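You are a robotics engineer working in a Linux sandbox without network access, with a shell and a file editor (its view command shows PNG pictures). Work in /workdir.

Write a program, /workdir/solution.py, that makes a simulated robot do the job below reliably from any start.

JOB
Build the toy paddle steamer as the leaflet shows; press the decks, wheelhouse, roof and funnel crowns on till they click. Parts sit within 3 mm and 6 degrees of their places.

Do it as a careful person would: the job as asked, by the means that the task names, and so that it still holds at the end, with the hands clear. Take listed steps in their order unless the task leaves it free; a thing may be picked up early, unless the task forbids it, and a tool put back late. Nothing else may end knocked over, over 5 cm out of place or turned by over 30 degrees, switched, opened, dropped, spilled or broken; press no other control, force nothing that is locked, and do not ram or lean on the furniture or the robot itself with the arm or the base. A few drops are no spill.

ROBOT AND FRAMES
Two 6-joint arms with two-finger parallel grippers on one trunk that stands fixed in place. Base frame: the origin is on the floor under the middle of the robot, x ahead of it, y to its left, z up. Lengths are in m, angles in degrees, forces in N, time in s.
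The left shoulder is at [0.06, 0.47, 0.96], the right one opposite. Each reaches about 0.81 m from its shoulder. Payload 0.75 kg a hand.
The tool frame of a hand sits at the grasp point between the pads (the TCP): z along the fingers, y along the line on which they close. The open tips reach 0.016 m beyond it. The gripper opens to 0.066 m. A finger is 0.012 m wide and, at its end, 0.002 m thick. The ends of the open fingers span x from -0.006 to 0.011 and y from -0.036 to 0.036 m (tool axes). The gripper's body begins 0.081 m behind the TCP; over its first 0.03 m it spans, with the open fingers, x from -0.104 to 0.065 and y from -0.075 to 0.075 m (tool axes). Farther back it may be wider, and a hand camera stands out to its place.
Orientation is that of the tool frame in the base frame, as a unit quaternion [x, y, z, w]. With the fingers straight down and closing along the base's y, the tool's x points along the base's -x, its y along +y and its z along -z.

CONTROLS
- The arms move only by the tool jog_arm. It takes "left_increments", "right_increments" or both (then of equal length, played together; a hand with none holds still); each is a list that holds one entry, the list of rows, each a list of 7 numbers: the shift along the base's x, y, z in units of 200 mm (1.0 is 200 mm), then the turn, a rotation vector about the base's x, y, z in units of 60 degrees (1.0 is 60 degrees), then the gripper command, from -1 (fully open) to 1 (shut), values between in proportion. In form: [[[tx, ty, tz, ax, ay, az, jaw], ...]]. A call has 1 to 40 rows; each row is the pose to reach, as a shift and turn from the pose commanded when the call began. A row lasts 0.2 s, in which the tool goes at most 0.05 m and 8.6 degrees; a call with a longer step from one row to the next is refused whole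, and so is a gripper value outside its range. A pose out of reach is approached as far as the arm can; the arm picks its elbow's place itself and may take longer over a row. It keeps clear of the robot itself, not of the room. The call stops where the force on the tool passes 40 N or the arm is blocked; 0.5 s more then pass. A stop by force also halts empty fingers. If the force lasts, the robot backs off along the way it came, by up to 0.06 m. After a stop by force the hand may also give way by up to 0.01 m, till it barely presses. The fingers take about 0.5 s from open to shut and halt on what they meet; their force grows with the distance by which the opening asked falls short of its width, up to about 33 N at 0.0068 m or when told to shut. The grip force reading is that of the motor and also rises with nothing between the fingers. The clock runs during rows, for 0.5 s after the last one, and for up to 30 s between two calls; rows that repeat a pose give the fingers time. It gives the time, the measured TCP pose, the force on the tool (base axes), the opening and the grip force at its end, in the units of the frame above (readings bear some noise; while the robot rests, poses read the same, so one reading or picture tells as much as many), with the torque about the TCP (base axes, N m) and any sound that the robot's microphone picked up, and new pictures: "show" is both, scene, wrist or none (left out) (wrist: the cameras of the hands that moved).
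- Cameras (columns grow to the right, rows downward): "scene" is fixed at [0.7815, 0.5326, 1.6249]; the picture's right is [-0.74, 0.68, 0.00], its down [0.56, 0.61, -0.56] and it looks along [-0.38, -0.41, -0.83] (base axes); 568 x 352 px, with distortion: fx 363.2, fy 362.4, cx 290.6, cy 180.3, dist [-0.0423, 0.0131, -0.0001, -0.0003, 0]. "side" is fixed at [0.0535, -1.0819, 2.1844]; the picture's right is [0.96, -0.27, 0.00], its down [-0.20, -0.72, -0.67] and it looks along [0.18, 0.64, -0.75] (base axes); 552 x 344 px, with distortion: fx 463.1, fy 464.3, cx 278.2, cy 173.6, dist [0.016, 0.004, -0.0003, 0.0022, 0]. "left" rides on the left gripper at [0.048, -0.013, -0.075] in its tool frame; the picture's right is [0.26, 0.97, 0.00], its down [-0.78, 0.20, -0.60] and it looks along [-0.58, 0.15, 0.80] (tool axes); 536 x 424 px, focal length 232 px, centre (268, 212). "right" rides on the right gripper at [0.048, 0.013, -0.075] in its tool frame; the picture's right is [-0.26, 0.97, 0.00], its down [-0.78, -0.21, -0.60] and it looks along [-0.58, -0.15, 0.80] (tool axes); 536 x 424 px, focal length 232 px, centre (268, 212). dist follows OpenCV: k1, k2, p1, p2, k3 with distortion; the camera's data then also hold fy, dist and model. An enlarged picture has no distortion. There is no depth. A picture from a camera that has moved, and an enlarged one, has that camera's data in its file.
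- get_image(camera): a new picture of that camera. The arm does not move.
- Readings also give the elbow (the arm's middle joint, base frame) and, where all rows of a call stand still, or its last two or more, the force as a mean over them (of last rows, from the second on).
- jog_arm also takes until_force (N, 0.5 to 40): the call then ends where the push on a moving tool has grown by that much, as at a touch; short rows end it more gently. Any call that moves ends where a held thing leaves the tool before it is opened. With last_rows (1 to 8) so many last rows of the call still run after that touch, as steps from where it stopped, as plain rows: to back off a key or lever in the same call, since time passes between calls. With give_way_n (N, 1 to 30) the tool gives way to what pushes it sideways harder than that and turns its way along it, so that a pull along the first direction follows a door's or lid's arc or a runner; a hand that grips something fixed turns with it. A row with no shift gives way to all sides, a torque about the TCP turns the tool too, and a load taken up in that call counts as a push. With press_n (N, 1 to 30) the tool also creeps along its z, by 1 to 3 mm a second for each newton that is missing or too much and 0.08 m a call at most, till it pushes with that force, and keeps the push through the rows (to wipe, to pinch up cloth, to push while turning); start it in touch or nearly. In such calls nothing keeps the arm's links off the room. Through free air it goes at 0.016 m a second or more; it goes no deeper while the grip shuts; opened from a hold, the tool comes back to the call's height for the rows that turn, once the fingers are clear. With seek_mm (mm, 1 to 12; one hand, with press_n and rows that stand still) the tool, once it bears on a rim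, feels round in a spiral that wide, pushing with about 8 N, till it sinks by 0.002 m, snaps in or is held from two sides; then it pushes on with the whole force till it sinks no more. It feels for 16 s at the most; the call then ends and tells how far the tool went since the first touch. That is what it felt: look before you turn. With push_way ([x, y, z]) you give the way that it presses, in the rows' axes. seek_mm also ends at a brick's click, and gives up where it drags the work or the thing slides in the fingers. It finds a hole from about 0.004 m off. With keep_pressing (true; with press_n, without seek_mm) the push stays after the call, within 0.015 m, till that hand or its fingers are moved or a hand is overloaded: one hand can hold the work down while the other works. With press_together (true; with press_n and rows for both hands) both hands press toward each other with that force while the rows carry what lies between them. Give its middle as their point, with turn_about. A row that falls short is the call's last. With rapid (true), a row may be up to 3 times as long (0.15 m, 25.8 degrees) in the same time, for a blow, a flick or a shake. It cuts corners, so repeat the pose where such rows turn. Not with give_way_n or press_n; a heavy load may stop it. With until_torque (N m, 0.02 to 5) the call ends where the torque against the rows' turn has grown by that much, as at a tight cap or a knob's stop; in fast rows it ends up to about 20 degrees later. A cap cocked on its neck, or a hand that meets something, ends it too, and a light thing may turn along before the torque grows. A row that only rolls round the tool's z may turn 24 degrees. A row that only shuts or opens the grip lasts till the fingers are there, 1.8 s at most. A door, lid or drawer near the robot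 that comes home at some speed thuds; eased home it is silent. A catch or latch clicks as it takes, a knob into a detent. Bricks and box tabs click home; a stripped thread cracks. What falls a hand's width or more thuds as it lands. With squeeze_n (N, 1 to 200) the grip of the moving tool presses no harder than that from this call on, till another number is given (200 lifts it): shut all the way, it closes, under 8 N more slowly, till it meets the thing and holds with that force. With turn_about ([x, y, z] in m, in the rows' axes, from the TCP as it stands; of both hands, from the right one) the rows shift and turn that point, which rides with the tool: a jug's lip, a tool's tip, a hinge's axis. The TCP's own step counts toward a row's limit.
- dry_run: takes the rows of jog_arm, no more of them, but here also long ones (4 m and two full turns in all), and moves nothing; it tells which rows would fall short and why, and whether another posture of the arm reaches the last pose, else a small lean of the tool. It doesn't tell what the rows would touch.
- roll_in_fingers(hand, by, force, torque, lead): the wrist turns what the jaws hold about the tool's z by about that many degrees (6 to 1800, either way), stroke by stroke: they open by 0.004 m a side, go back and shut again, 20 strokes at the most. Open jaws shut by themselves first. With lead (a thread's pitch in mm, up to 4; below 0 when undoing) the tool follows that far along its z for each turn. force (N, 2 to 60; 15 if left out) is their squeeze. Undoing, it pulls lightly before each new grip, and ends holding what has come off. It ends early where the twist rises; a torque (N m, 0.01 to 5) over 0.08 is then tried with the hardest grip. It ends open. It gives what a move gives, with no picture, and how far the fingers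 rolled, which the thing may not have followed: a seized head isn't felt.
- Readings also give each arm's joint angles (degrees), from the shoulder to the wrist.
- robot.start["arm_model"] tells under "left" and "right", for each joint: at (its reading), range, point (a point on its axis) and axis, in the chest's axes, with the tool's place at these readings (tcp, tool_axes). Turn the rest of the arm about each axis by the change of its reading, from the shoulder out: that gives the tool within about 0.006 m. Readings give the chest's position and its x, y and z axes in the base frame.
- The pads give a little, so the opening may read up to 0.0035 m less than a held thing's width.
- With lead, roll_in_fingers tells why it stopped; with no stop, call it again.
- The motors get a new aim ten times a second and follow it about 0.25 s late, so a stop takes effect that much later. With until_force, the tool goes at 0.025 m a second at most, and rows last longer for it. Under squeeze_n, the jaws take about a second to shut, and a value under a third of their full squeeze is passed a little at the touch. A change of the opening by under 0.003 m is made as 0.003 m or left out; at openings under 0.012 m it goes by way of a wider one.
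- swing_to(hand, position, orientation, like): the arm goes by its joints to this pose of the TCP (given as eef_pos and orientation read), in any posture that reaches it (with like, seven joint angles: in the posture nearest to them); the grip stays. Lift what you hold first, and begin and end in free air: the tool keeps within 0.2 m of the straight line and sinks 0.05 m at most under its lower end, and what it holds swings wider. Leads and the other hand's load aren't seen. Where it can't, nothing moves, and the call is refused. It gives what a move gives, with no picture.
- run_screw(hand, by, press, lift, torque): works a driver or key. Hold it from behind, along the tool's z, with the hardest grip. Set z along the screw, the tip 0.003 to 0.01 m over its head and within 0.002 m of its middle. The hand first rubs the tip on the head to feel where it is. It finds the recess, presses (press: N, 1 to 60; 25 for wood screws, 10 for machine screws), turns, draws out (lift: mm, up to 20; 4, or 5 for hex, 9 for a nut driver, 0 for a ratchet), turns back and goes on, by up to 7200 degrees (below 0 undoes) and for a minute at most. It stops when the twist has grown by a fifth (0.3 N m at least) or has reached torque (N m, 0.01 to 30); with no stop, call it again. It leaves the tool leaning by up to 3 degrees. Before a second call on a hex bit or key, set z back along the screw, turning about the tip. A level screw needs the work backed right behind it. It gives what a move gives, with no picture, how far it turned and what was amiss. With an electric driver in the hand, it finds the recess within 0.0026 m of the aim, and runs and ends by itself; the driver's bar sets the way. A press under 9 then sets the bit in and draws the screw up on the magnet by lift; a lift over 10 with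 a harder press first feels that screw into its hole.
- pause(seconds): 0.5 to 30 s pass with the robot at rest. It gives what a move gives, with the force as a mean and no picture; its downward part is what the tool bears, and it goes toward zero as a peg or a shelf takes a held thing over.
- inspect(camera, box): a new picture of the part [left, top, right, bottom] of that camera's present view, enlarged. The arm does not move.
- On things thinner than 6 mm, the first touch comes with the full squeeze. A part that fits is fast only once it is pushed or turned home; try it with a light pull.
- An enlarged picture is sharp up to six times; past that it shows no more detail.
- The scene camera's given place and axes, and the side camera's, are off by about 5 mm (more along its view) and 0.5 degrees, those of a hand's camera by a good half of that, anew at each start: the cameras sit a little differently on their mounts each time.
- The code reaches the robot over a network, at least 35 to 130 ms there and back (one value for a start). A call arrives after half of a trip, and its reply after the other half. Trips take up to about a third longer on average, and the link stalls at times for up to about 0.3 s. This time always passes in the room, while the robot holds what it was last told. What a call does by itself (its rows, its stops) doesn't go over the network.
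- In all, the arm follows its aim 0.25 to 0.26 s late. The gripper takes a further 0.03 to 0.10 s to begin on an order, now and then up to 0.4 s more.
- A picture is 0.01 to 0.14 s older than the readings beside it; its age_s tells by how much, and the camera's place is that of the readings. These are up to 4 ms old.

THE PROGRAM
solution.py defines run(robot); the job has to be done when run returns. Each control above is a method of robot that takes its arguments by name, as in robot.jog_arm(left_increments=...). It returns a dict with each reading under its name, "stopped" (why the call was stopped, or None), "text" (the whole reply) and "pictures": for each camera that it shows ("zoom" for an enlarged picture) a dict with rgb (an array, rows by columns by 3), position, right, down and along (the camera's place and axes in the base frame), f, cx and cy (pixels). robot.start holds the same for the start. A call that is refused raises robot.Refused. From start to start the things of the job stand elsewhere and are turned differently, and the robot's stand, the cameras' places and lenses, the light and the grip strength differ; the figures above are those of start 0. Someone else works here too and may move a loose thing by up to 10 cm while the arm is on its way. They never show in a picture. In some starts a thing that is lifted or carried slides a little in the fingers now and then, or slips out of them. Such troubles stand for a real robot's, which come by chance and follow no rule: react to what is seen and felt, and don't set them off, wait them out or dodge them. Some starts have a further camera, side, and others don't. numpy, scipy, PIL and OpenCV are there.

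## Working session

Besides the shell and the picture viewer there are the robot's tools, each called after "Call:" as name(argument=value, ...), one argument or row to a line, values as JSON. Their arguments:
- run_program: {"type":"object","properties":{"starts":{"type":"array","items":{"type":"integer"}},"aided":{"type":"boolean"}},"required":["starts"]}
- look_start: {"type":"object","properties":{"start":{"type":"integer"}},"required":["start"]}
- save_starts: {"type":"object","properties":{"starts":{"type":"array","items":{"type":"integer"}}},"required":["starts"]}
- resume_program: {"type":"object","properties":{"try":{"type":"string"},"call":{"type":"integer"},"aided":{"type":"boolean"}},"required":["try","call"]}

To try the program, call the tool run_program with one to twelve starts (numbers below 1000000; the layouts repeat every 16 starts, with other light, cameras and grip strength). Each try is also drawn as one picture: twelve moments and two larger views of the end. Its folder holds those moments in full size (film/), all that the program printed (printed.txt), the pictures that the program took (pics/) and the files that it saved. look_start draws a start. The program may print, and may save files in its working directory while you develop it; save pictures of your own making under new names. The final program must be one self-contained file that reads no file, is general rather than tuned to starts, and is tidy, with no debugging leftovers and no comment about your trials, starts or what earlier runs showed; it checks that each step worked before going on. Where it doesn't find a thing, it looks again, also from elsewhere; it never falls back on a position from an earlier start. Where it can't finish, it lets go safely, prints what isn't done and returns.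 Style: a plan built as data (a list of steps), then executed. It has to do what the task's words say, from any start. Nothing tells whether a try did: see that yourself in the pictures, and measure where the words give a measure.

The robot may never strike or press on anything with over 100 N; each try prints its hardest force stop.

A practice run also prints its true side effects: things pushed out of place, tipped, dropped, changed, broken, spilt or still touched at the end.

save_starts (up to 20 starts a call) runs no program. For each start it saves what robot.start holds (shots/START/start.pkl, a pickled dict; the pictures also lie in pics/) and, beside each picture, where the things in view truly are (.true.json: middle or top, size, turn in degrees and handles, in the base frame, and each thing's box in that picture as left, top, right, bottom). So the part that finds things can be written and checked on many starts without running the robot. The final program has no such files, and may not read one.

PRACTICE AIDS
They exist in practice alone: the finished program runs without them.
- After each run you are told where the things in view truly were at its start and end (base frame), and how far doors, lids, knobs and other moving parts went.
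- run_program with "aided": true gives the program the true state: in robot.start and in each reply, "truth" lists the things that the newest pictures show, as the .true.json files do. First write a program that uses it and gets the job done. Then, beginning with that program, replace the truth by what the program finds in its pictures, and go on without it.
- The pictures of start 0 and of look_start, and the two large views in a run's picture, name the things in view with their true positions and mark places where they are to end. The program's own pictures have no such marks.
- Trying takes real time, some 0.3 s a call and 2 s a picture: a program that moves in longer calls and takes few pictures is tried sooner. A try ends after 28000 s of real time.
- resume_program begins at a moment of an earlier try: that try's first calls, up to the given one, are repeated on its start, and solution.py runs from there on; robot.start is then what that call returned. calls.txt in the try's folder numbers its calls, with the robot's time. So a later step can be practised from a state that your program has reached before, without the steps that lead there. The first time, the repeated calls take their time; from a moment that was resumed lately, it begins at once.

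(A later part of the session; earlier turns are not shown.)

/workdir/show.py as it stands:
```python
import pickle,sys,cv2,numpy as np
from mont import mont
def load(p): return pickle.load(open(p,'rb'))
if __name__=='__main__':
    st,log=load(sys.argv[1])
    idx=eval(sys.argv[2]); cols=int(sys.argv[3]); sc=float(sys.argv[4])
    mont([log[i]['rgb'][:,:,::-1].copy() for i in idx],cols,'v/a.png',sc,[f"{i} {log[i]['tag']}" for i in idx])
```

```bash
cd /workdir && cat src/a_geom.py src/b_solids.py
```

```text
import itertools
import math
from dataclasses import dataclass, field

import cv2
import numpy as np
from scipy.spatial import ConvexHull

MM = 0.001
DEG = math.pi / 180
X, Y, Z = np.eye(3)


# ---------------------------------------------------------------- rigid motions

def turn(vector):
    """The rotation matrix of a rotation vector (radians)."""
    return cv2.Rodrigues(np.asarray(vector, float))[0]


def turn_vector(rotation):
    return cv2.Rodrigues(np.ascontiguousarray(rotation))[0].ravel()


def frame(position=(0, 0, 0), rotation=np.eye(3)):
    pose = np.eye(4)
    pose[:3, :3] = rotation
    pose[:3, 3] = position
    return pose


def at(x=0, y=0, z=0, yaw=0):
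    """A level pose, given in millimetres and degrees."""
    return frame(np.array([x, y, z]) * MM, turn(Z * yaw * DEG))


def inverse(pose):
    return frame(-pose[:3, 3] @ pose[:3, :3], pose[:3, :3].T)


def carry(pose, points):
    return points @ pose[:3, :3].T + pose[:3, 3]


def shifted(pose, shift):
    return frame(pose[:3, 3] + shift, pose[:3, :3])


def nudged(pose, twist):
    """The pose shifted by twist[:3] and turned about its own origin by twist[3:]."""
    return frame(pose[:3, 3] + twist[:3], turn(twist[3:]) @ pose[:3, :3])


def twist_between(start, end):
    return np.r_[end[:3, 3] - start[:3, 3], turn_vector(end[:3, :3] @ start[:3, :3].T)]


def lever(offset):
    """The matrix that restates a twist at a point lying `offset` away."""
    matrix = np.eye(6)
    matrix[:3, 3:] = np.cross(offset, np.eye(3))
    return matrix


def in_axes(rotation):
    """The matrix that rotates both halves of a twist."""
    return np.kron(np.eye(2), rotation)


def spread(x, y, z, roll, pitch, yaw):
    """The covariance of a twist with these deviations (millimetres and degrees)."""
    return np.diag((np.array([x, y, z, roll, pitch, yaw]) * np.repeat([MM, DEG], 3)) ** 2)


def length(vectors):
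    return np.sqrt(np.sum(np.square(vectors), axis=-1))


def unit(vectors):
    return vectors / np.maximum(length(vectors), 1e-12)[..., None]


def angle_between(a, b):
    return math.acos(np.clip(unit(a) @ unit(b), -1, 1))
from a_geom import *


# ---------------------------------------------------------------- solids

class Loft:
    """A convex body through a stack of outlines with equally many corners (mm)."""

    def __init__(self, outlines):
        self.outlines = np.array(outlines, float) * MM
        self.corners = self.outlines.reshape(-1, 3)
        planes = ConvexHull(self.corners).equations
        planes = planes[np.unique(planes.round(4), axis=0, return_index=True)[1]]
        self.normals, self.offsets = planes[:, :3], planes[:, 3]
        self.middle = (self.corners.min(0) + self.corners.max(0)) / 2
        self.radius = length(self.corners - self.middle).max()

    def segments(self, eye):
        """The lines that can show as edges from `eye`, as pairs of end points."""
        rims = np.stack([self.outlines, np.roll(self.outlines, -1, 1)], 2)
        return np.concatenate([rims.reshape(-1, 2, 3), self.uprights(eye).reshape(-1, 2, 3)])

    def uprights(self, eye):
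        return np.stack([self.outlines[:-1], self.outlines[1:]], 2)

    def distance(self, points):
        """A lower bound of each point's distance from the body; negative inside it."""
        return (points @ self.normals.T + self.offsets).max(1)

    def cross(self, eye, rays):
        """Where the rays enter and leave the body, and through which faces."""
        slope = rays @ self.normals.T + 1e-12
        reach = -(self.normals @ eye + self.offsets) / slope
        entries = np.where(slope < 0, reach, -np.inf)
        exits = np.where(slope > 0, reach, np.inf)
        face_in, face_out, rows = entries.argmax(1), exits.argmin(1), np.arange(len(rays))
        return entries[rows, face_in], exits[rows, face_out], face_in, face_out


class Lathe(Loft):
    """A convex body turned about an upright axis, from a profile of (radius, height)."""

    def __init__(self, profile, x=0, y=0):
        angles = np.arange(24) * math.tau / 24
        circle = np.stack([np.cos(angles), np.sin(angles), 0 * angles], 1) * 1.007
        super().__init__([circle * r + (x, y, z) for r, z in profile])
        self.profile = np.array(profile, float) * MM
        self.axis = np.array([x, y]) * MM

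    def uprights(self, eye):
        pairs = np.stack([self.profile[:-1], self.profile[1:]], 1)
        r, z = pairs[..., 0], pairs[..., 1]
        away = eye[:2] - self.axis
        at_eye = r[:, 0] + (r[:, 1] - r[:, 0]) * (eye[2] - z[:, 0]) / (z[:, 1] - z[:, 0])
        half = np.arccos(np.clip(at_eye / (length(away) + 1e-9), -1, 1))
        angle = (math.atan2(away[1], away[0]) + np.stack([half, -half]))[..., None]
        return np.stack([self.axis[0] + r * np.cos(angle), self.axis[1] + r * np.sin(angle),
                         z + 0 * angle], -1)


def prism(polygon, bottom, top):
    return Loft([[(x, y, z) for x, y in polygon] for z in (bottom, top)])


def block(size_x, size_y, bottom, top, x=0, y=0, bevel=0):
    """A box about (x, y) whose top edges may be bevelled."""
    levels = [(0, bottom), (0, top - bevel), (bevel, top)] if bevel else [(0, bottom), (0, top)]
    return Loft([[(x + i * (size_x / 2 - cut), y + j * (size_y / 2 - cut), z)
                  for i, j in ((1, 1), (-1, 1), (-1, -1), (1, -1))] for cut, z in levels])


def peg(radius, bottom, top, x=0, y=0, bevel=0):
    """A cylinder about (x, y) whose top edge may be bevelled."""
    tip = [(radius, top - bevel), (radius - bevel, top)] if bevel else [(radius, top)]
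    return Lathe([(radius, bottom)] + tip, x, y)


def bore(radius, bottom, top, x=0, y=0, sink=1):
    """The two bodies that make up a hole with a countersunk mouth."""
    return [peg(radius, bottom - 0.01, top - sink + 0.01, x, y),
            Lathe([(radius, top - sink), (radius + sink, top + 0.01)], x, y)]


def plate(polygon, near, far):
    """A polygon in (x, z), drawn out along y."""
    return Loft([[(x, y, z) for x, z in polygon] for y in (near, far)])


def mirrored(half):
    """The polygon that has this half and its mirror image about the x axis."""
    return list(half) + [(x, -y) for x, y in reversed(half)]


@dataclass
class Solid:
    colour: str
    body: Loft
    holes: list = field(default_factory=list)
    exact: bool = True      # whether its edges are known well enough to measure by

    def hit(self, eye, rays):
        """How far along each ray the solid is met (inf if not), and its normal there."""
        depth, end, face, _ = self.body.cross(eye, rays)
        normal = self.body.normals[face]
        voids = []
        for hole in self.holes:
            near = np.flatnonzero(passing(eye, rays, hole.middle, hole.radius) & (depth < end))
            if len(near):
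                voids.append((hole, near, *hole.cross(eye, rays[near])))
        for hole, near, start, stop, _, face in voids + voids[-2::-1]:
            inside = (start <= depth[near]) & (depth[near] < stop)
            depth[near[inside]] = stop[inside]
            normal[near[inside]] = -hole.normals[face[inside]]
        return np.where((depth < end) & (depth > 0), depth, np.inf), normal


def passing(eye, rays, middle, radius):
    """Which unit rays from `eye` pass through a ball."""
    offset = middle - eye
    return offset @ offset - np.maximum(rays @ offset, 0) ** 2 < radius ** 2


def dotted(segments, spacing):
    """Points spread along segments: the segment of each, and how far along it lies."""
    counts = np.ceil(length(segments[:, 1] - segments[:, 0]) / spacing - 0.05).astype(int)
    which = np.repeat(np.arange(len(segments)), counts)
    return which, (np.arange(len(which)) - (np.cumsum(counts) - counts)[which] + 0.5) / counts[which]


class Shape:
    """A rigid thing made of solids."""

    def __init__(self, *solids):
        self.solids = solids
        corners = np.concatenate([solid.body.corners for solid in solids])
        self.corners = corners[ConvexHull(corners).vertices]
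        self.middle = (corners.min(0) + corners.max(0)) / 2
        self.radius = length(corners - self.middle).max()

    def segments(self, eye):
        return np.concatenate([loft.segments(eye) for solid in self.solids if solid.exact
                               for loft in [solid.body] + solid.holes])


def cast(placed, rays):
    """Trace unit rays from the origin to (shape, pose) pairs.

    Gives each ray's depth, the index of the pair met (or -1), its colour and its normal.
    """
    depth, owner = np.full(len(rays), np.inf), np.full(len(rays), -1)
    colour, normal = np.full(len(rays), 'table', 'U8'), np.zeros_like(rays)
    for index, (shape, pose) in enumerate(placed):
        near = np.flatnonzero(passing(np.zeros(3), rays, carry(pose, shape.middle), shape.radius))
        eye, local = -pose[:3, 3] @ pose[:3, :3], rays[near] @ pose[:3, :3]
        for solid in shape.solids if len(near) else ():
            some = np.flatnonzero(passing(eye, local, solid.body.middle, solid.body.radius))
            if len(some):
                reach, facing = solid.hit(eye, local[some])
                first = reach < depth[near[some]]
                rows = near[some[first]]
                depth[rows], owner[rows], colour[rows] = reach[first], index, solid.colour
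                normal[rows] = facing[first] @ pose[:3, :3].T
    return depth, owner, colour, normal
```

```bash
cd /workdir && cat src/d_sight.py src/e_belief.py
```

```text
from b_solids import *


# ---------------------------------------------------------------- pictures

WOOD = np.array([0.80, 0.69, 0.53], np.float32)     # the table's colour once balanced

# Ranges of hue (degrees), saturation and value in a balanced picture.
COLOURS = {
    'table': ((28, 48), (0.23, 0.48), (0.30, 1.20)),
    'beech': ((24, 42), (0.36, 0.75), (0.25, 1.20)),
    'red': ((-20, 9), (0.38, 1.00), (0.12, 1.30)),
    'orange': ((13, 29), (0.68, 1.00), (0.20, 1.30)),
    'yellow': ((41, 60), (0.52, 1.00), (0.30, 1.40)),
    'green': ((85, 155), (0.30, 1.00), (0.10, 1.20)),
    'teal': ((158, 200), (0.30, 1.00), (0.12, 1.20)),
    'blue': ((205, 240), (0.40, 1.00), (0.12, 1.30)),
    'brown': ((12, 30), (0.55, 0.95), (0.12, 0.65)),
    'white': ((-180, 180), (0.00, 0.19), (0.50, 2.00)),
    'steel': ((-180, 180), (0.00, 0.19), (0.35, 2.00)),
    'grey': ((-180, 180), (0.00, 0.25), (0.15, 0.62)),
    'black': ((-180, 180), (0.00, 1.00), (0.00, 0.30)),
}


def likeness(colour, hsv):
    """How well (0 to 1) each of these pixels passes for a colour."""
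    (h0, h1), (s0, s1), (v0, v1) = COLOURS[colour]
    hue = np.abs((hsv[..., 0] - (h0 + h1) / 2 + 180) % 360 - 180) - (h1 - h0) / 2
    saturation = np.maximum(s0 - hsv[..., 1], hsv[..., 1] - s1)
    value = np.maximum(v0 - hsv[..., 2], hsv[..., 2] - v1)
    return np.clip(1 - np.maximum(hue / 6, np.maximum(saturation, value) / 0.08), 0, 1)


def camera_pose(picture):
    axes = np.array([picture['right'], picture['down'], picture['along']], float).T
    return frame(picture['position'], turn(turn_vector(axes)))


class Picture:
    """A hand camera's picture, colour-balanced on the table's wood."""

    def __init__(self, picture, wood):
        self.focal = picture['f']
        self.centre = np.array([picture['cx'], picture['cy']]) - 0.5
        raw = cv2.GaussianBlur(picture['rgb'].astype(np.float32) / 255, (0, 0), 0.8)
        self.size = np.array(raw.shape[1::-1])
        pixels = raw[::6, ::6]
        hue, saturation, value = cv2.split(cv2.cvtColor(pixels, cv2.COLOR_RGB2HSV))
        wooden = (abs(hue - 39) < 17) & (abs(saturation - 0.33) < 0.19) & (value > 0.35)
        if wooden.sum() > 150:
            wood = np.median(pixels[wooden & (value >= np.percentile(value[wooden], 30))], axis=0)
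        self.wood = wood
        self.rgb = raw * (WOOD / wood)

    def project(self, points):
        """The pixels of points given in the camera's frame."""
        return points[..., :2] / np.maximum(points[..., 2:], 0.005) * self.focal + self.centre

    def rays(self, pixels):
        flat = (pixels - self.centre) / self.focal
        return unit(np.concatenate([flat, np.ones_like(flat[..., :1])], -1))

    def shows(self, pixels, border=3):
        return ((pixels >= border) & (pixels <= self.size - 1 - border)).all(-1)

    def sample(self, pixels):
        return cv2.remap(self.rgb, pixels.astype(np.float32), None, cv2.INTER_LINEAR,
                         borderMode=cv2.BORDER_REPLICATE)


# ---------------------------------------------------------------- fitting a shape to edges

class Outline:
    """Points on the edges that a shape would show; poses are in the camera's frame."""

    def __init__(self, picture, shape, pose, others):
        segments = shape.segments(-pose[:3, 3] @ pose[:3, :3])
        distance = length(carry(pose, shape.middle))
        which, along = dotted(segments, max(shape.radius / 45, 1 * MM, 3 * distance / picture.focal))
        step = segments[which, 1] - segments[which, 0]
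        local = segments[which, 0] + along[:, None] * step
        points = carry(pose, local)
        placed = [(shape, pose)] + others
        rows = np.flatnonzero(picture.shows(picture.project(points)))
        rows = rows[cast(placed, unit(points[rows]))[0] > length(points[rows]) - 1.2 * MM]
        points, step, count = points[rows], step[rows] @ pose[:3, :3].T, len(rows)
        pixels = picture.project(points)
        tangent = unit(picture.project(points + unit(step) * 0.1 * MM) - pixels)
        across = tangent[:, ::-1] * (1, -1)
        gap = np.maximum(0.4 * MM * picture.focal / points[:, 2:], 1.3)
        sides = np.concatenate([pixels - gap * across, pixels + gap * across])
        depth, owner, colour, normal = (
            values.reshape(2, count, *values.shape[1:]) for values in cast(placed, picture.rays(sides)))
        depth = np.minimum(depth, 9) - length(points)
        slack = 1.5 * MM + 4 * gap[:, 0] * points[:, 2] / picture.focal
        rim = (colour[0] != colour[1]) | (owner[0] != owner[1])
        crease = (np.sum(normal[0] * normal[1], -1) < 0.8) | (abs(depth[0] - depth[1]) > slack)
        own = ((owner == 0) & (abs(depth) < 1.5 * slack)).any(0)
        covered = ((owner > 0) & (depth < -slack)).any(0)
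        keep = (rim | crease) & own & ~covered
        self.which, self.along = which[rows][keep], along[rows][keep]
        self.local, self.pixels, self.across = local[rows][keep], pixels[keep], across[keep]
        self.colours = colour[:, keep]
        self.contrast = self.colours[0] != self.colours[1]

    def evidence(self, picture, reach):
        """For each point, how much each offset across the edge looks like that edge.

        Gives the scores (zero but at gradient peaks) and the offsets' sub-pixel places.
        """
        steps = np.arange(-reach - 3, reach + 4)
        grid = self.pixels[:, None] + steps[:, None] * self.across[:, None]
        along = (self.across[:, ::-1] * (1, -1))[:, None]
        rgb = (picture.sample(grid - along) + picture.sample(grid + along)) / 2
        slope = length(rgb[:, 2:] - rgb[:, :-2])
        before, here, after = slope[:, 1:-3], slope[:, 2:-2], slope[:, 3:-1]
        peak = (here >= before) & (here > after)
        place = steps[3:-3] + np.where(peak, (after - before) / (4 * here - 2 * (before + after) + 1e-9), 0)
        hsv = cv2.cvtColor(rgb, cv2.COLOR_RGB2HSV)
        like = np.zeros((2,) + rgb.shape[:2])
        for colour in set(self.colours.ravel()):
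            for side, chosen in enumerate(self.colours == colour):
                like[side, chosen] = likeness(colour, hsv[chosen])
        own = np.stack([like[0, :, :-6], like[1, :, 6:]])
        beyond = np.stack([like[0, :, 6:], like[1, :, :-6]])
        own = np.maximum(own, np.stack([like[0, :, 1:-5], like[1, :, 5:-1]]))
        own = np.where((self.colours == 'table')[..., None], np.maximum(own, 0.7 * (1 - beyond[::-1])), own)
        fitting = (0.25 + 0.75 * own[0]) * (0.25 + 0.75 * own[1])
        strength = here ** 2 / (here ** 2 + 0.035 ** 2)
        return peak * strength * fitting * np.where(self.contrast, 1, 0.6)[:, None], place

    def offsets(self, picture, pose):
        """The points' offsets across their edges at this pose, and the rates by twist."""
        points = carry(pose, self.local)
        offset = np.sum((picture.project(points) - self.pixels) * self.across, 1)
        depth = points[:, 2:]
        rate = np.c_[self.across, -np.sum(self.across * points[:, :2] / depth, 1)] * picture.focal / depth
        return offset, np.c_[rate, np.cross(points - pose[:3, 3], rate)]


@dataclass
class Fit:
    pose: np.ndarray            # in the camera's frame
    information: np.ndarray     # what the edges tell about a twist of that pose
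    pull: np.ndarray            # and which way they pull it
    quality: float              # the share of the outline that was found
    outline: Outline


DRAWS = np.random.default_rng(0).standard_normal((5, 400, 6))


def root(covariance):
    values, vectors = np.linalg.eigh(covariance)
    return vectors * np.sqrt(np.maximum(values, 1e-14))


def best_draw(score, rates, start):
    """The whitened twist near `start` under which the outline meets most evidence."""
    reach = score.shape[1] // 2
    rows = np.arange(0, len(score), 1 + len(score) // 200)
    score, rates = score[rows], rates[rows]
    steps = np.arange(-reach, reach + 1)
    best, mean, scatter = start, start, np.eye(6) * 1.2
    for draws in DRAWS:
        blur = max(1.0, 0.35 * np.median(length(rates @ scatter)))
        kernel = np.exp(-0.5 * ((steps[:, None] - steps) / blur) ** 2)
        soft = np.pad((score ** 3 @ kernel ** 3) ** (1 / 3), ((0, 0), (1, 1)))
        tries = np.vstack([best, mean + draws @ scatter.T])
        columns = np.clip(np.rint((tries - start) @ rates.T).astype(int) + reach + 1, 0, 2 * reach + 2)
        merit = soft[np.arange(len(rows)), columns].mean(1) - 0.004 * np.sum(tries ** 2, 1)
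        elite = tries[np.argsort(-merit)[:20]]
        best, mean = elite[0], elite[:8].mean(0)
        scatter = root((elite - mean).T @ (elite - mean) / len(elite) + 0.03 * scatter @ scatter.T)
    return best


def fit_shape(picture, shape, pose, covariance, others):
    """Fit a shape to the picture's edges, from a pose known to within `covariance`."""
    scale = root(covariance)
    state = np.zeros(6)
    for coarse in (True, True, False):
        outline = Outline(picture, shape, nudged(pose, scale @ state), others)
        if len(outline.local) < 12:
            return None
        rates = outline.offsets(picture, nudged(pose, scale @ state))[1] @ scale
        doubt = np.percentile(length(rates), 80)
        score, place = outline.evidence(picture, int(np.clip(3 * doubt + 4, 6, 60)) if coarse else 6)
        if coarse:
            state = best_draw(score, rates, state)
        noise = np.hypot(0.35, 0.12 * MM * picture.focal / carry(pose, outline.local)[:, 2])
        rows = np.arange(len(score))
        for width in (4, 3, 2, 1.5, 1.5):
            offset, rates = outline.offsets(picture, nudged(pose, scale @ state))
            miss = place - offset[:, None]
            merit = score / (1 + (miss / (width * noise[:, None])) ** 2 / 2) ** 2
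            choice = merit.argmax(1)
            miss, merit = miss[rows, choice], merit[rows, choice]
            weight = merit / noise ** 2 / (1 + merit.sum() / 30)
            information, pull = rates.T @ (rates * weight[:, None]), rates.T @ (weight * miss)
            change = np.linalg.solve(scale.T @ information @ scale + np.eye(6), scale.T @ pull - state)
            state = state + change
        if np.percentile(abs(offset), 90) < 2.5:
            break
    outline.found, outline.merit, outline.miss = place[rows, choice], merit, miss  # DEV
    worth = np.where(outline.contrast, 1, 0.3)
    quality = np.average(np.minimum(merit / 0.35, 1), weights=worth)
    return Fit(nudged(pose, scale @ state), information, pull - information @ scale @ change, quality, outline)
from d_sight import *


# ---------------------------------------------------------------- arm kinematics

SHOULDERS = {'left': np.array([0.06, 0.47, 0.96]), 'right': np.array([0.06, -0.47, 0.96])}
AXES = (Z, Y, Y, X, Y, X)
LINKS = np.array([(0, 0, 0), (0.05955, 0, 0.3), (0.3, 0, 0), (0, 0, 0), (0, 0, 0), (0.1998, 0, 0)])
TOOL_AXES = np.array([[0, 0, 1.0], [0, 1, 0], [-1, 0, 0]])


def forward(side, angles):
    """The tool's pose at these joint angles, and its twist for each joint's turn."""
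    point, rotation, axes, points = SHOULDERS[side], np.eye(3), [], []
    for axis, angle, link in zip(AXES, angles, LINKS):
        axes.append(rotation @ axis)
        points.append(point)
        rotation = rotation @ turn(axis * angle)
        point = point + rotation @ link
    return frame(point, rotation @ TOOL_AXES), np.c_[np.cross(axes, point - points), axes].T


def joints_for(side, poses):
    """The joint angles for one tool pose or a stack of them; NaN where out of reach."""
    wrist = poses[..., :3, 3] - LINKS[5, 0] * poses[..., :3, 2] - SHOULDERS[side]
    span, upper, fore = length(wrist), length(LINKS[1]), LINKS[2, 0]
    crook = math.atan2(LINKS[1, 0], LINKS[1, 2])
    with np.errstate(invalid='ignore'):
        bend = np.arccos((span ** 2 - upper ** 2 - fore ** 2) / (2 * upper * fore))
        rise = np.arccos((span ** 2 + upper ** 2 - fore ** 2) / (2 * span * upper))
    waist = np.arctan2(wrist[..., 1], wrist[..., 0])
    shoulder = math.pi / 2 - crook - rise - np.arcsin(wrist[..., 2] / span)
    elbow = bend + crook - math.pi / 2
    dip = shoulder + elbow
    ahead = np.stack([np.cos(waist) * np.cos(dip), np.sin(waist) * np.cos(dip), -np.sin(dip)], -1)
    beside = np.stack([-np.sin(waist), np.cos(waist), 0 * waist], -1)
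    rest = np.stack([ahead, beside, np.cross(ahead, beside)], -2) @ poses[..., :3, :3] @ TOOL_AXES.T
    return np.stack([waist, shoulder, elbow,
                     np.arctan2(rest[..., 1, 0], -rest[..., 2, 0]),
                     np.arccos(np.clip(rest[..., 0, 0], -1, 1)),
                     np.arctan2(rest[..., 0, 1], rest[..., 0, 2])], -1)


# ---------------------------------------------------------------- what is believed

class Belief:
    """One Kalman filter over the arms' errors, the table's height and all things' poses."""

    def __init__(self):
        self.mean, self.covariance = np.zeros(0), np.zeros((0, 0))

    def new_slot(self):
        self.mean, self.covariance = np.pad(self.mean, (0, 6)), np.pad(self.covariance, (0, 6))
        return slice(len(self.mean) - 6, len(self.mean))

    def reset(self, slot, covariance):
        self.mean[slot] = self.covariance[slot] = self.covariance[:, slot] = 0
        self.covariance[slot, slot] = covariance

    def absorb(self, observer, node, pose, information, pull=np.zeros(6)):
        """Take in a measurement of the node's pose in the observer's frame."""
        prior = self.mean
        for _ in range(2):
            expected, rates = node.seen_from(observer)
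            shared = self.covariance @ rates.T
            gain = shared @ np.linalg.inv(np.eye(6) + information @ rates @ shared)
            miss = twist_between(pose, expected) + rates @ (prior - self.mean)
            self.mean = prior + gain @ (pull - information @ miss)
        reduced = self.covariance - gain @ information @ shared.T
        self.covariance = (reduced + reduced.T) / 2


class Node:
    """A frame whose pose in its parent's frame is a base pose and an uncertain twist."""

    def __init__(self, belief, parent, base, covariance):
        self.belief, self.slot = belief, belief.new_slot()
        self.put(parent, base, covariance)

    def put(self, parent, base, covariance):
        self.parent, self.base = parent, base
        self.belief.reset(self.slot, covariance)

    @property
    def local(self):
        return nudged(self.base, self.belief.mean[self.slot])

    @property
    def pose(self):
        return self.parent.pose @ self.local if self.parent else self.local

    def rates(self):
        """The frame's twist for a change of each entry of the belief."""
        rates = np.zeros((6, len(self.belief.mean)))
        if not self.parent:
            rates[:, self.slot] = np.eye(6)
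            return rates
        rotation = self.parent.pose[:3, :3]
        rates[:, self.slot] = in_axes(rotation)
        return rates + lever(rotation @ self.local[:3, 3]) @ self.parent.rates()

    def seen_from(self, other):
        """The frame's pose in another frame, and the rates of that."""
        own, theirs = self.pose, other.pose
        rates = self.rates() - lever(own[:3, 3] - theirs[:3, 3]) @ other.rates()
        return inverse(theirs) @ own, in_axes(theirs[:3, :3].T) @ rates

    def doubt_from(self, other):
        """The frame's pose in another frame, and the covariance of that."""
        pose, rates = self.seen_from(other)
        return pose, rates @ self.belief.covariance @ rates.T

    def loosen(self, covariance):
        self.belief.covariance[self.slot, self.slot] += covariance

    def attach(self, parent):
        """From now on ride with another frame, from the present pose."""
        pose, rates = self.seen_from(parent)
        shared = rates @ self.belief.covariance
        self.parent, self.base = parent, pose
        self.belief.mean[self.slot] = 0
        self.belief.covariance[self.slot], self.belief.covariance[:, self.slot] = shared, shared.T
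        self.belief.covariance[self.slot, self.slot] = shared @ rates.T


class Linkage(Node):
    """An arm's tool frame: its joints stand at their readings plus uncertain offsets."""

    def __init__(self, belief, side):
        super().__init__(belief, None, None, np.diag((np.array([1, 1, 1, 2, 2, 2]) * DEG) ** 2))
        self.side, self.angles, self.cache = side, np.zeros(6), (None, None)

    @property
    def offsets(self):
        return self.belief.mean[self.slot]

    def solved(self):
        angles = self.angles + self.offsets
        if not np.array_equal(angles, self.cache[0]):
            self.cache = angles, forward(self.side, angles)
        return self.cache[1]

    @property
    def pose(self):
        return self.solved()[0]

    def rates(self):
        rates = np.zeros((6, len(self.belief.mean)))
        rates[:, self.slot] = self.solved()[1]
        return rates
```

```bash
cd /workdir && cat pshapes.py && cat dims.json | tr -d ' \n' && echo && cat t2.py cal.py
```

```text
import sys; sys.path.insert(0,'/workdir/src')
from d_sight import *
import json,os
VAL=json.load(open('/workdir/dims.json')) if os.path.exists('/workdir/dims.json') else {}
USED={}
def build(kind,over={}):
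    def d(n,v):
        k=kind+'.'+n; VAL.setdefault(k,v); USED.setdefault(kind,{})[k]=1
        return VAL[k]+over.get(k,0)
    return globals()['_'+kind](d)
def _hull(d):
    H=d('H',36); st=d('stern',-94); w=d('w',36); c=d('fil',1.0)
    xs=(70,78,88,98,108,116,124,131,135)
    out=np.array(mirrored([(st,w-1.2),(st+1.2,w),(60,w)]+[(x,d(f'yy{x}',y)) for x,y in zip(xs,(35.9,35.3,33,30,26.4,21.9,15.5,9.4,5.4))]+[(d('tip',137.6),1.6)]))
    def inset(c):
        e=unit(np.roll(out,-1,0)-out); n=np.c_[e[:,1],-e[:,0]]; m=np.roll(n,1,0); return out+c*(n+m)/(1+np.sum(n*m,1))[:,None]
    body=Loft([[(x,y,z) for x,y in inset(k)] for k,z in((d('fb',1.),0),(0,d('fb',1.)),(0,H-c),(c,H))])
    r0,r1,rw=d('r0',-89),d('r1',81),d('rw',29.7); L=d('ledge',26); F=d('floor',3)
    rec=prism(mirrored([(r0,rw),(d('cx',69),rw),(r1,d('cy',18))]),L,H+.01)
    h0,h1=d('h0',-85),d('h1',68)
    hold=block(h1-h0,2*d('hw',25),F,L+.01,(h0+h1)/2)
    S=[Solid('red',body,[rec,hold,peg(d('mr',4.7),H-14,H+.01,d('mx',95))]),Solid('red',peg(d('br',4.5),H,48,d('bx',121),bevel=d('bb',1)))]
    ph=d('ph',7); t=d('pt',2)
    for n,x,a,b in(('m',-52,46,24),('b',27,58,20)):
        x=d(n+'px',x);a=d(n+'pa',a);b=d(n+'pb',b)
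        S.append(Solid('red',block(a+2*t,b+2*t,F,ph,x),[block(a,b,F,ph-d('pc',1.2)+.01,x),Loft([[(x+i*(a/2+k),j*(b/2+k),z) for i,j in((1,1),(-1,1),(-1,-1),(1,-1))] for k,z in((0,ph-d('pc',1.2)),(d('pc',1.2),ph+.01))])]))
    yi,yo,oz,ot=d('oi',27),d('oo',35),d('oz',16),d('ot',34); sx,sw,sz,cw,cz=d('sx',-123),d('sw',3),d('sz',24),d('scw',5),d('scz',31)
    for m in(1,-1):
        a,b=sorted((m*yi,m*yo))
        S.append(Solid('red',block(st+140,yo-yi,oz,ot,(st-140)/2,m*(yi+yo)/2),[plate([(sx-sw,cz),(sx+sw,cz),(sx+cw,ot+.01),(sx-cw,ot+.01)],a-.01,b+.01),plate([(sx-sw,sz),(sx+sw,sz),(sx+sw,cz+.01),(sx-sw,cz+.01)],a-.01,b+.01)]))
    return Shape(*S)
def rblock(a,b,z0,z1,c): return Loft([[(i*(a/2-k),j*(b/2-k),z) for i,j in((1,1),(-1,1),(-1,-1),(1,-1))] for k,z in((c,z0),(0,z0+c),(0,z1-c),(c,z1))])
def _main(d):
    T=d('T',8); hy=d('hy',19)
    holes=[h for x in(d('hx0',-63),d('hx1',55)) for y in(hy,-hy) for h in bore(d('hr',4),d('lo',1.),T,x,y,d('sink',1))+[Lathe([(5,-.01),(d('hr',4),d('lo',1.))],x,y)]]
    return Shape(Solid('yellow',prism(mirrored([(-84,29),(d('cx',72.5),29),(84,d('cy',17.5))]),0,T),holes),Solid('white',block(d('ba',68),d('bb',32),T,d('top',17),d('bx',-4),bevel=d('bev',1))))
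def _upper(d):
    T=d('T',8); hy=d('hy',19);hx=d('hx',59)
    holes=[h for x in(hx,-hx) for y in(hy,-hy) for h in bore(d('hr',4),d('lo',1.),T,x,y,d('sink',1))+[Lathe([(5,-.01),(d('hr',4),d('lo',1.))],x,y)]]
    return Shape(Solid('white',rblock(d('a',138),d('b',55),0,T,d('f',.7)),holes),Solid('white',block(d('ba',21),d('bb',31),T,d('bt',13),d('bx',35),bevel=d('bev',1))),
      *[Solid('white',peg(d('pr',4.7),T,d('pt',20),x,bevel=d('pb',1))) for x in(d('p0',-36),d('p1',-3))])
def _saloon(d): return Shape(Solid('blue',block(76,40,0,26),[block(d('a',70),d('b',34),-.01,26.01)]))
def _house(d): H=d('H',24); return Shape(Solid('teal',block(d('A',28),d('B',38),0,H),[block(d('a',22),d('b',32),-.01,H+.01)]))
def _roof(d):
    z0,z1=d('z0',5),d('z1',8)
    return Shape(Solid('red',rblock(d('A',32),d('B',42),z0,z1,d('f',.5))),Solid('red',block(21,31,0,z0),exact=False),Solid('yellow',peg(d('kr',5),z1,d('kt',18),bevel=d('kb',1.2))))
def _motor(d): return Shape(Solid('grey',block(44,22,0,d('H',18))))
def _ballast(d): return Shape(Solid('steel',block(56,18,13.9,14)),Solid('table',block(56,18,0,13.9)))
def _pillar(d):
    r=d('pr',3.5); z=d('z',7)
    return Shape(Solid('white',peg(d('r',6),d('z0',7),40-z)),Solid('white',peg(r,40-z,40,bevel=d('b',.8))),Solid('white',peg(r,0,d('z0',7))))
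def _funnel(d):
    r=d('r',9); b0,b1=d('b0',27),d('b1',33); hr=d('hr',5)
    return Shape(Solid('yellow',peg(r,0,b0),[peg(hr,-.01,b0+.01)]),Solid('red',peg(r+.2,b0,b1),[peg(r,b0-.01,b1+.01)]),Solid('yellow',peg(r,b0,44),bore(hr,b0,44,sink=d('s',1))))
def _crown(d):
    return Shape(Solid('black',peg(d('r',12.5),0,d('H',13)),bore(d('hr',5),d('zz',8),d('H',13),sink=d('s',2))+[peg(9.8,-.01,d('zz',8))]))
def _mast(d):
    z0,z1=14,d('z1',76)
    return Shape(Solid('brown',peg(d('r',6),z0,z1)),Solid('brown',peg(d('pr',3),z1,94,bevel=d('b',.8))),Solid('brown',peg(4.2,0,z0)))
def _flag(d):
    r=d('r',6);t=d('t',1.2);z0,z1,zm=d('z0',1),d('z1',17),d('zm',9); tip=d('tip',32)
    return Shape(Solid('green',peg(r,0,18),bore(d('hr',3.4),0,18,sink=d('s',.8))),Solid('green',plate([(.5-r,z0),(-tip,zm),(.5-r,z1)],-t,t)))
def _ring(d):
    R,r=d('R',8.8),d('r',3.8); a=np.radians([-90,-50,-15,15,50,90])
    return Shape(Solid('orange',Lathe(list(zip(R+r*np.cos(a),4+4*np.sin(a)))),[Lathe([(R,-.01),(R-r*.8,1.3)]),peg(R-r,1.29,6.71),Lathe([(R-r*.8,6.7),(R,8.01)])]))
def _wheel(d):
    R,h,t,rd,hd=d('R',23.5),d('h',23),d('t',1.2),d('rd',19),d('hd',24)
    S=[Solid('steel',peg(d('ar',2.6),-35,35))]+[Solid('orange',peg(rd,a,a+d('dt',2.5))) for a in(-hd,hd-d('dt',2.5))]
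    for k in range(4):
        c,s=np.cos(k*np.pi/4),np.sin(k*np.pi/4)
        S.append(Solid('orange',prism([(c*x-s*y,s*x+c*y) for x,y in((R,t),(-R,t),(-R,-t),(R,-t))],-h,h)))
    return Shape(*S)
def _rack(d):
    H=d('H',18); y0,y1,x0,x1=d('y0',-62),d('y1',18),d('x0',-22),d('x1',158)
    holes=[h for k in range(4) for h in bore(d('hr',4),H-8,H,d('hx',0)+k*d('hs',45),d('hy',-44),d('s',1))]+[peg(4.7,4,H+.01)]
    return Shape(Solid('beech',block(x1-x0,y1-y0,0,H,(x0+x1)/2,(y0+y1)/2),holes),Solid('beech',peg(d('fr',2.8),H,d('ft',34),d('fx',75))),Solid('beech',peg(d('rr',3.6),H,d('rt',32),130)))
def _finger(d,m=1):
    zt=d('zt',15)
    def ring(z,x0,x1,y0,y1): return [(x0,m*y0,z),(x1,m*y0,z),(x1,m*y1,z),(x0,m*y1,z)]
    mid=ring(-40,d('m0',-21),d('m1',22),d('mi',5),d('mo',25))
    return Shape(Solid('black',Loft([ring(zt,d('t0',-4),d('t1',7),d('ti',0),d('to',1.5)),mid])),
        Solid('black',Loft([ring(-39.9,-22,23,4.5,26),ring(-48,-26,28,5,28),ring(-57,-27,29,5.5,28),ring(-82,-21,22,6,28)]),exact=False))
def _fingerm(d): return None
def finger(m,over={}):
    def d(n,v):
        k='finger.'+n; VAL.setdefault(k,v); USED.setdefault('finger',{})[k]=1
        return VAL[k]+over.get(k,0)
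    return _finger(d,m)
KINDS='hull main upper saloon house roof motor ballast pillar funnel crown mast flag ring wheel rack'.split()
NAME={'boat hull':'hull','ballast bar':'ballast','clockwork motor':'motor','paddle wheel':'wheel','deck pillar':'pillar','boat funnel':'funnel','boat saloon':'saloon','boat mast':'mast','boat flag':'flag','life ring':'ring','main deck':'main','funnel crown':'crown','upper deck':'upper','wheelhouse':'house'}
def truth_pose(t):
    k=NAME.get(t['name']) or ('roof' if 'roof' in t['name'] else 'house' if 'house' in t['name'] else None)
    T=frame([*t['centre'][:2],t['foot_top_z'][0]],turn(Z*t['yaw']*DEG))
    if k=='flag': T=T@at(13)
    if k=='wheel': T=frame(t['centre'],turn(Z*(t['yaw'])*DEG)@turn(X*np.pi/2)@turn(Z*np.pi/8))
    return k,T
def draw(pic,outs,scale=1):
    im=(np.clip(pic.rgb[:,:,::-1],0,1)**0.8*255).astype(np.uint8); im=cv2.resize(im,None,fx=scale,fy=scale,interpolation=cv2.INTER_CUBIC)
    for o,pose in outs:
        px=pic.project(carry(pose,o.local)); m=getattr(o,'merit',np.ones(len(px)))
        for (u,v),w in zip(px,m):
            cv2.circle(im,(int(((u+.5)*scale-.5)*16),int(((v+.5)*scale-.5)*16)),12,(0,255,0) if w>.25 else (255,0,255),-1,cv2.LINE_AA,4)
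    return im
{"finger.zt":17.16449040620702,"finger.m0":-21.900567671318864,"finger.m1":19.31193926586044,"finger.mi":5.46788857034351,"finger.mo":27.171652780127356,"finger.t0":-1.8720183855851475,"finger.t1":8.164799368351911,"finger.ti":0.06273407881027779,"finger.to":1.6640378606454012,"hull.H":35.97,"hull.stern":-94.069,"hull.wb":35.505,"hull.y76":35.356,"hull.y86":33.07,"hull.y96":29.917,"hull.y106":26.841,"hull.y116":21.454,"hull.y126":13.202,"hull.y134":6.25,"hull.y138.5":1.223,"hull.sb":-93.644,"hull.b76":35.412,"hull.b86":32.989,"hull.b96":30.125,"hull.b106":26.855,"hull.b116":21.386,"hull.b126":13.435,"hull.b134":6.324,"hull.b138.5":1.244,"hull.r0":-89.098,"hull.r1":80.653,"hull.rw":29.388,"hull.ledge":28.067,"hull.floor":3.851,"hull.cx":68.332,"hull.cy":17.18,"hull.h0":-85.66,"hull.h1":69.08,"hull.hw":26.047,"hull.mr":4.629,"hull.mx":94,"hull.br":4.491,"hull.bx":120,"hull.bb":0.959,"hull.ph":10.933,"hull.pt":3.0,"hull.mpx":-52.658,"hull.mpa":44.59,"hull.mpb":22.784,"hull.bpx":30.189,"hull.bpa":55.807,"hull.bpb":18.863,"hull.oi":26.639,"hull.oo":34.629,"hull.oz":16.002,"hull.ot":35.795,"hull.sx":-124,"hull.sw":3.497,"hull.sz":24.254,"hull.scw":6.514,"hull.scz":32.751,"main.T":7.688,"main.hy":19,"main.hx0":-64,"main.hx1":54,"main.hr":3.438,"main.sink":0.143,"main.cx":72,"main.cy":17,"main.ba":69.399,"main.bb":33.409,"main.top":17.113,"main.bx":-5,"main.bev":1.509,"upper.T":6.648,"upper.hy":19,"upper.hx":59,"upper.hr":3.703,"upper.sink":1.317,"upper.a":138.119,"upper.b":56.003,"upper.ba":21.383,"upper.bb":31.421,"upper.bt":12.557,"upper.bx":35.074,"upper.bev":1.541,"upper.p0":-37.054,"upper.p1":-3.059,"upper.pr":5.032,"upper.pt":19.595,"upper.pb":1.009,"saloon.a":70.121,"saloon.b":34.129,"house.H":23.629,"house.A":28,"house.B":38,"house.a":21.966,"house.b":31.91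,"roof.z0":5.795,"roof.z1":9.351,"roof.A":33.832,"roof.B":43.907,"roof.kr":6.134,"roof.kt":19.808,"roof.kb":2.105,"motor.H":20,"pillar.pr":3.518,"pillar.z":7.508,"pillar.r":6.123,"pillar.b":1.135,"funnel.r":9.444,"funnel.b0":26.198,"funnel.b1":31.64,"funnel.hr":5.133,"funnel.s":0.86,"crown.r":13,"crown.z":12.949,"crown.hr":5.367,"crown.s":2.394,"crown.r0":12.942,"mast.z1":75.647,"mast.r":5.767,"mast.pr":2.93,"mast.b":0.922,"flag.r":6.412,"flag.t":1.157,"flag.z0":1.35,"flag.z1":16.941,"flag.zm":8.958,"flag.tip":31.756,"flag.hr":3.174,"flag.s":1.051,"ring.R":9.296,"ring.r":3.781,"wheel.R":25,"wheel.h":23.98,"wheel.t":1.33,"wheel.rd":18.717,"wheel.hd":24.714,"wheel.ar":2.924,"wheel.dt":3.074,"rack.H":17.685,"rack.y0":-64.01,"rack.y1":19.887,"rack.x0":-23.692,"rack.x1":160.039,"rack.hr":4.475,"rack.hx":-0.107,"rack.hs":45.177,"rack.hy":-44.303,"rack.s":-0.074,"rack.fr":2.475,"rack.ft":31.321,"rack.fx":74.871,"rack.rr":3.043,"rack.rt":29.316,"hull.pc":1.5,"upper.lo":1,"main.lo":1,"upper.f":0.7,"roof.f":0.5,"hull.w":35.758,"hull.fil":0.847,"hull.yy70":35.907,"hull.yy78":35.064,"hull.yy88":32.522,"hull.yy98":29.669,"hull.yy108":26.001,"hull.yy116":21.299,"hull.yy124":14.971,"hull.yy131":8.803,"hull.yy135":5.619,"hull.tip":137.045,"hull.fb":0.989,"pillar.z0":7.387,"crown.H":12.34,"crown.zz":6.808}
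import os; os.environ['OPENBLAS_NUM_THREADS']='1'
from pshapes import *
from e_belief import *
from show import *
import cal
def mount(h):
    m=1 if h=='left' else -1
    return camera_pose(dict(position=(0.04695,-.01245,-.0738) if m>0 else (.0473,.01368,-.07345),right=(m*0.256,0.9667,0),down=(-0.776,m*0.2055,-0.5965),along=(-0.5765,m*0.1527,0.8027)))
U=np.repeat([MM,DEG],3)
if __name__=='__main__':
  SH={k:build(k) for k in KINDS}; FG={m:finger(m) for m in(1,-1)}; out={}
  for s in eval(sys.argv[1]):
    st,log=load(f'runs/01{6+s//8}_start{s}/log.pkl')
    parts=[truth_pose(t) for t in log[0]['truth'] if t['tilt']<3 or 'wheel' in t['name']]; z=parts[0][1][2,3]
    parts.append(('rack',[T for k,T in parts if k=='mast'][0]@at(z=-4)))
    B=Belief(); table=Node(B,None,at(z=z*1e3),spread(0,0,5,0,0,0)); A={}
    for h in('left','right'):
        L=Linkage(B,h); tool=Node(B,L,at(),spread(0,0,0,0,0,0)); A[h]=(L,tool,Node(B,tool,mount(h),spread(3,3,4,.3,.3,.3)))
    N=[(k,Node(B,table,inverse(table.pose)@T,spread(3,3,.1,.05,.05,0 if k in('pillar','funnel','crown','mast','ring') else 2) if k!='wheel' else spread(3,3,.3,1,1,2))) for k,T in parts]
    order=sorted(range(len(N)),key=lambda j:-SH[N[j][0]].radius+(N[j][0]=='rack')); Q={}; W=[]
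    for rep in range(2):
      for i,p in enumerate(log):
        if rep==0 and i%24>8: continue
        L,tool,cam=A[p['hand']]; pic=Picture(p,WOOD)
        if i%4==0:
            L.angles=joints_for(p['hand'],camera_pose(p)@inverse(cam.base)); B.reset(tool.slot,spread(.3,.3,.3,.1,.1,.1))
        for j in order:
            k,n=N[j]; C=inverse(cam.pose); T,cov=n.doubt_from(cam)
            oth=[(SH[a],C@b.pose) for a,b in N if b is not n]+[(FG[m],C@tool.pose@at(y=33*m)) for m in(1,-1)]
            f=fit_shape(pic,SH[k],T,cov,oth)
            if f and len(f.outline.local)>40:
                Q.setdefault(k,[]).append(f.quality)
                if f.quality>.45: B.absorb(cam,n,f.pose,f.information*(1 if rep else .1),f.pull*(1 if rep else .1))
        if i%4==3 and rep: W.append(B.mean[tool.slot]/U)
    E=np.array([B.mean[n.slot][:2]/MM for k,n in N])
    print(s,'dz %.2f'%(B.mean[2]*1e3),'xy',E.mean(0),E.std(0),'wander',np.std(W,0))
    for h in A: print('   ',A[h][0].offsets/DEG,B.mean[A[h][2].slot]/U,'+-',np.sqrt(np.diag(B.covariance))[A[h][2].slot]/U)
    out[s]=dict(mount={h:A[h][2].local for h in A},off={h:A[h][0].offsets for h in A},cov={h:B.covariance[A[h][2].slot,A[h][2].slot] for h in A},parts=[(k,n.pose) for k,n in N],z=table.pose[2,3])
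  pickle.dump(out,open(sys.argv[2],'wb'))
from pshapes import *
from show import *
import dev
from scipy.optimize import least_squares
np.set_printoptions(suppress=True,linewidth=200,precision=2)
TOOL=np.array([[0,0,1.],[0,1,0],[-1,0,0]])
def chain(h,q):
    R=np.eye(3); p=dev.SH[h].copy(); ax=[];pt=[]
    for a,v,off in zip((Z,Y,Y,X,Y,X),q,((0,0,0),(0.05955,0,.3),(.3,0,0),(0,0,0),(0,0,0),(.1998,0,0))):
        ax.append(R@a);pt.append(p);R=R@turn(a*v);p=p+R@np.array(off)
    return frame(p,R@TOOL),np.array(ax),np.array(pt)
def toq(h,q):
    m=-1 if h=='left' else 1
    return np.radians([m*q[0],q[1],q[3]-90,m*q[4],q[5],m*q[6]])
def mount(h):
    m=1 if h=='left' else -1
    return camera_pose(dict(position=(0.0473,-m*0.013,-0.0736),right=(m*0.256,0.9667,0),down=(-0.776,m*0.2055,-0.5965),along=(-0.5765,m*0.1527,0.8027)))
def torque(h,q):
    T,ax,pt=chain(h,q); e,w=pt[2],pt[3]
    ms=[(1,0.8,pt[0]+.75*(e-pt[0])),(2,.74,e+.62*(w-e)),(5,.75,w+0.105*T[:3,2]-0.012*T[:3,0])]
    return np.array([sum(ax[j]@np.cross(c-pt[j],-9.81*m*Z) for last,m,c in ms if j<=last) for j in range(6)])
def entry(p,true):
    h=p['hand']; T=camera_pose(p)@inverse(mount(h)); q=toq(h,dev.ik(h,T[:3,3],T[:3,:3])); qc=dev.ik(h,*p['cmd'][h])
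    return dict(h=h,q=q,true=true,tau=torque(h,q),err=toq(h,qc)-q,read=camera_pose(p))
def fit(D,terms,show=True):
    h=D[0]['h']
    def res(x,pr=True):
        r=[]
        for d in D:
            dq=x[6:12].copy()
            for k,(n,f,s) in enumerate(terms): dq=dq+x[18+6*k:24+6*k]*f(d)
            T=chain(h,d['q']+dq*DEG)[0]@nudged(mount(h),x[:6]*np.repeat([MM,DEG],3)); T=shifted(T,x[12:15]*MM)
            piv=carry(T,np.array([0,-.03,.15])); r.append(lever(piv-T[:3,3])@twist_between(T,d['true'])/np.repeat([MM,DEG],3))
        r=np.array(r)
        if not pr: return r
        return np.r_[(r/np.array([d['sd'] for d in D])).ravel(),x[:18]/np.repeat([3,.3,2,2,.5,1],3),np.concatenate([x[18+6*k:24+6*k]/t[2] for k,t in enumerate(terms)]+[[]])]
    o=least_squares(res,np.zeros(18+6*len(terms)),loss='soft_l1'); r=res(o.x,False)
    if show:
        print(h,[t[0] for t in terms],'cost',round(o.cost),'mad',1.48*np.median(abs(r),0),'\n   mount',o.x[:6],'off',o.x[6:12],'base',o.x[12:15])
        for k,t in enumerate(terms): print('   ',t[0],o.x[18+6*k:24+6*k])
    return r,o.x
if __name__=='__main__':
    st,log=load('runs/008_start7/log.pkl'); parts,cams,m=load('ba7.pkl')
    for h in('right','left'):
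        D=[entry(p,c) for p,c in zip(log[::2],cams) if p['hand']==h]; tags=[p['tag'] for p in log[::2] if p['hand']==h]
        for a,b,t in zip([D[0]]+D,D,tags): b['dir']=np.tanh((b['q']-a['q'])/.01); b['sd']=np.repeat([.3,.1],3)
        fit(D,[]); G=('grav',lambda d:d['tau'],3); fit(D,[G]); fit(D,[G,('dir',lambda d:d['dir'],1)])
        r,x=fit(D,[G,('dir',lambda d:d['dir'],1),('sgn',lambda d:np.tanh(d['tau']/.03),1)])
```

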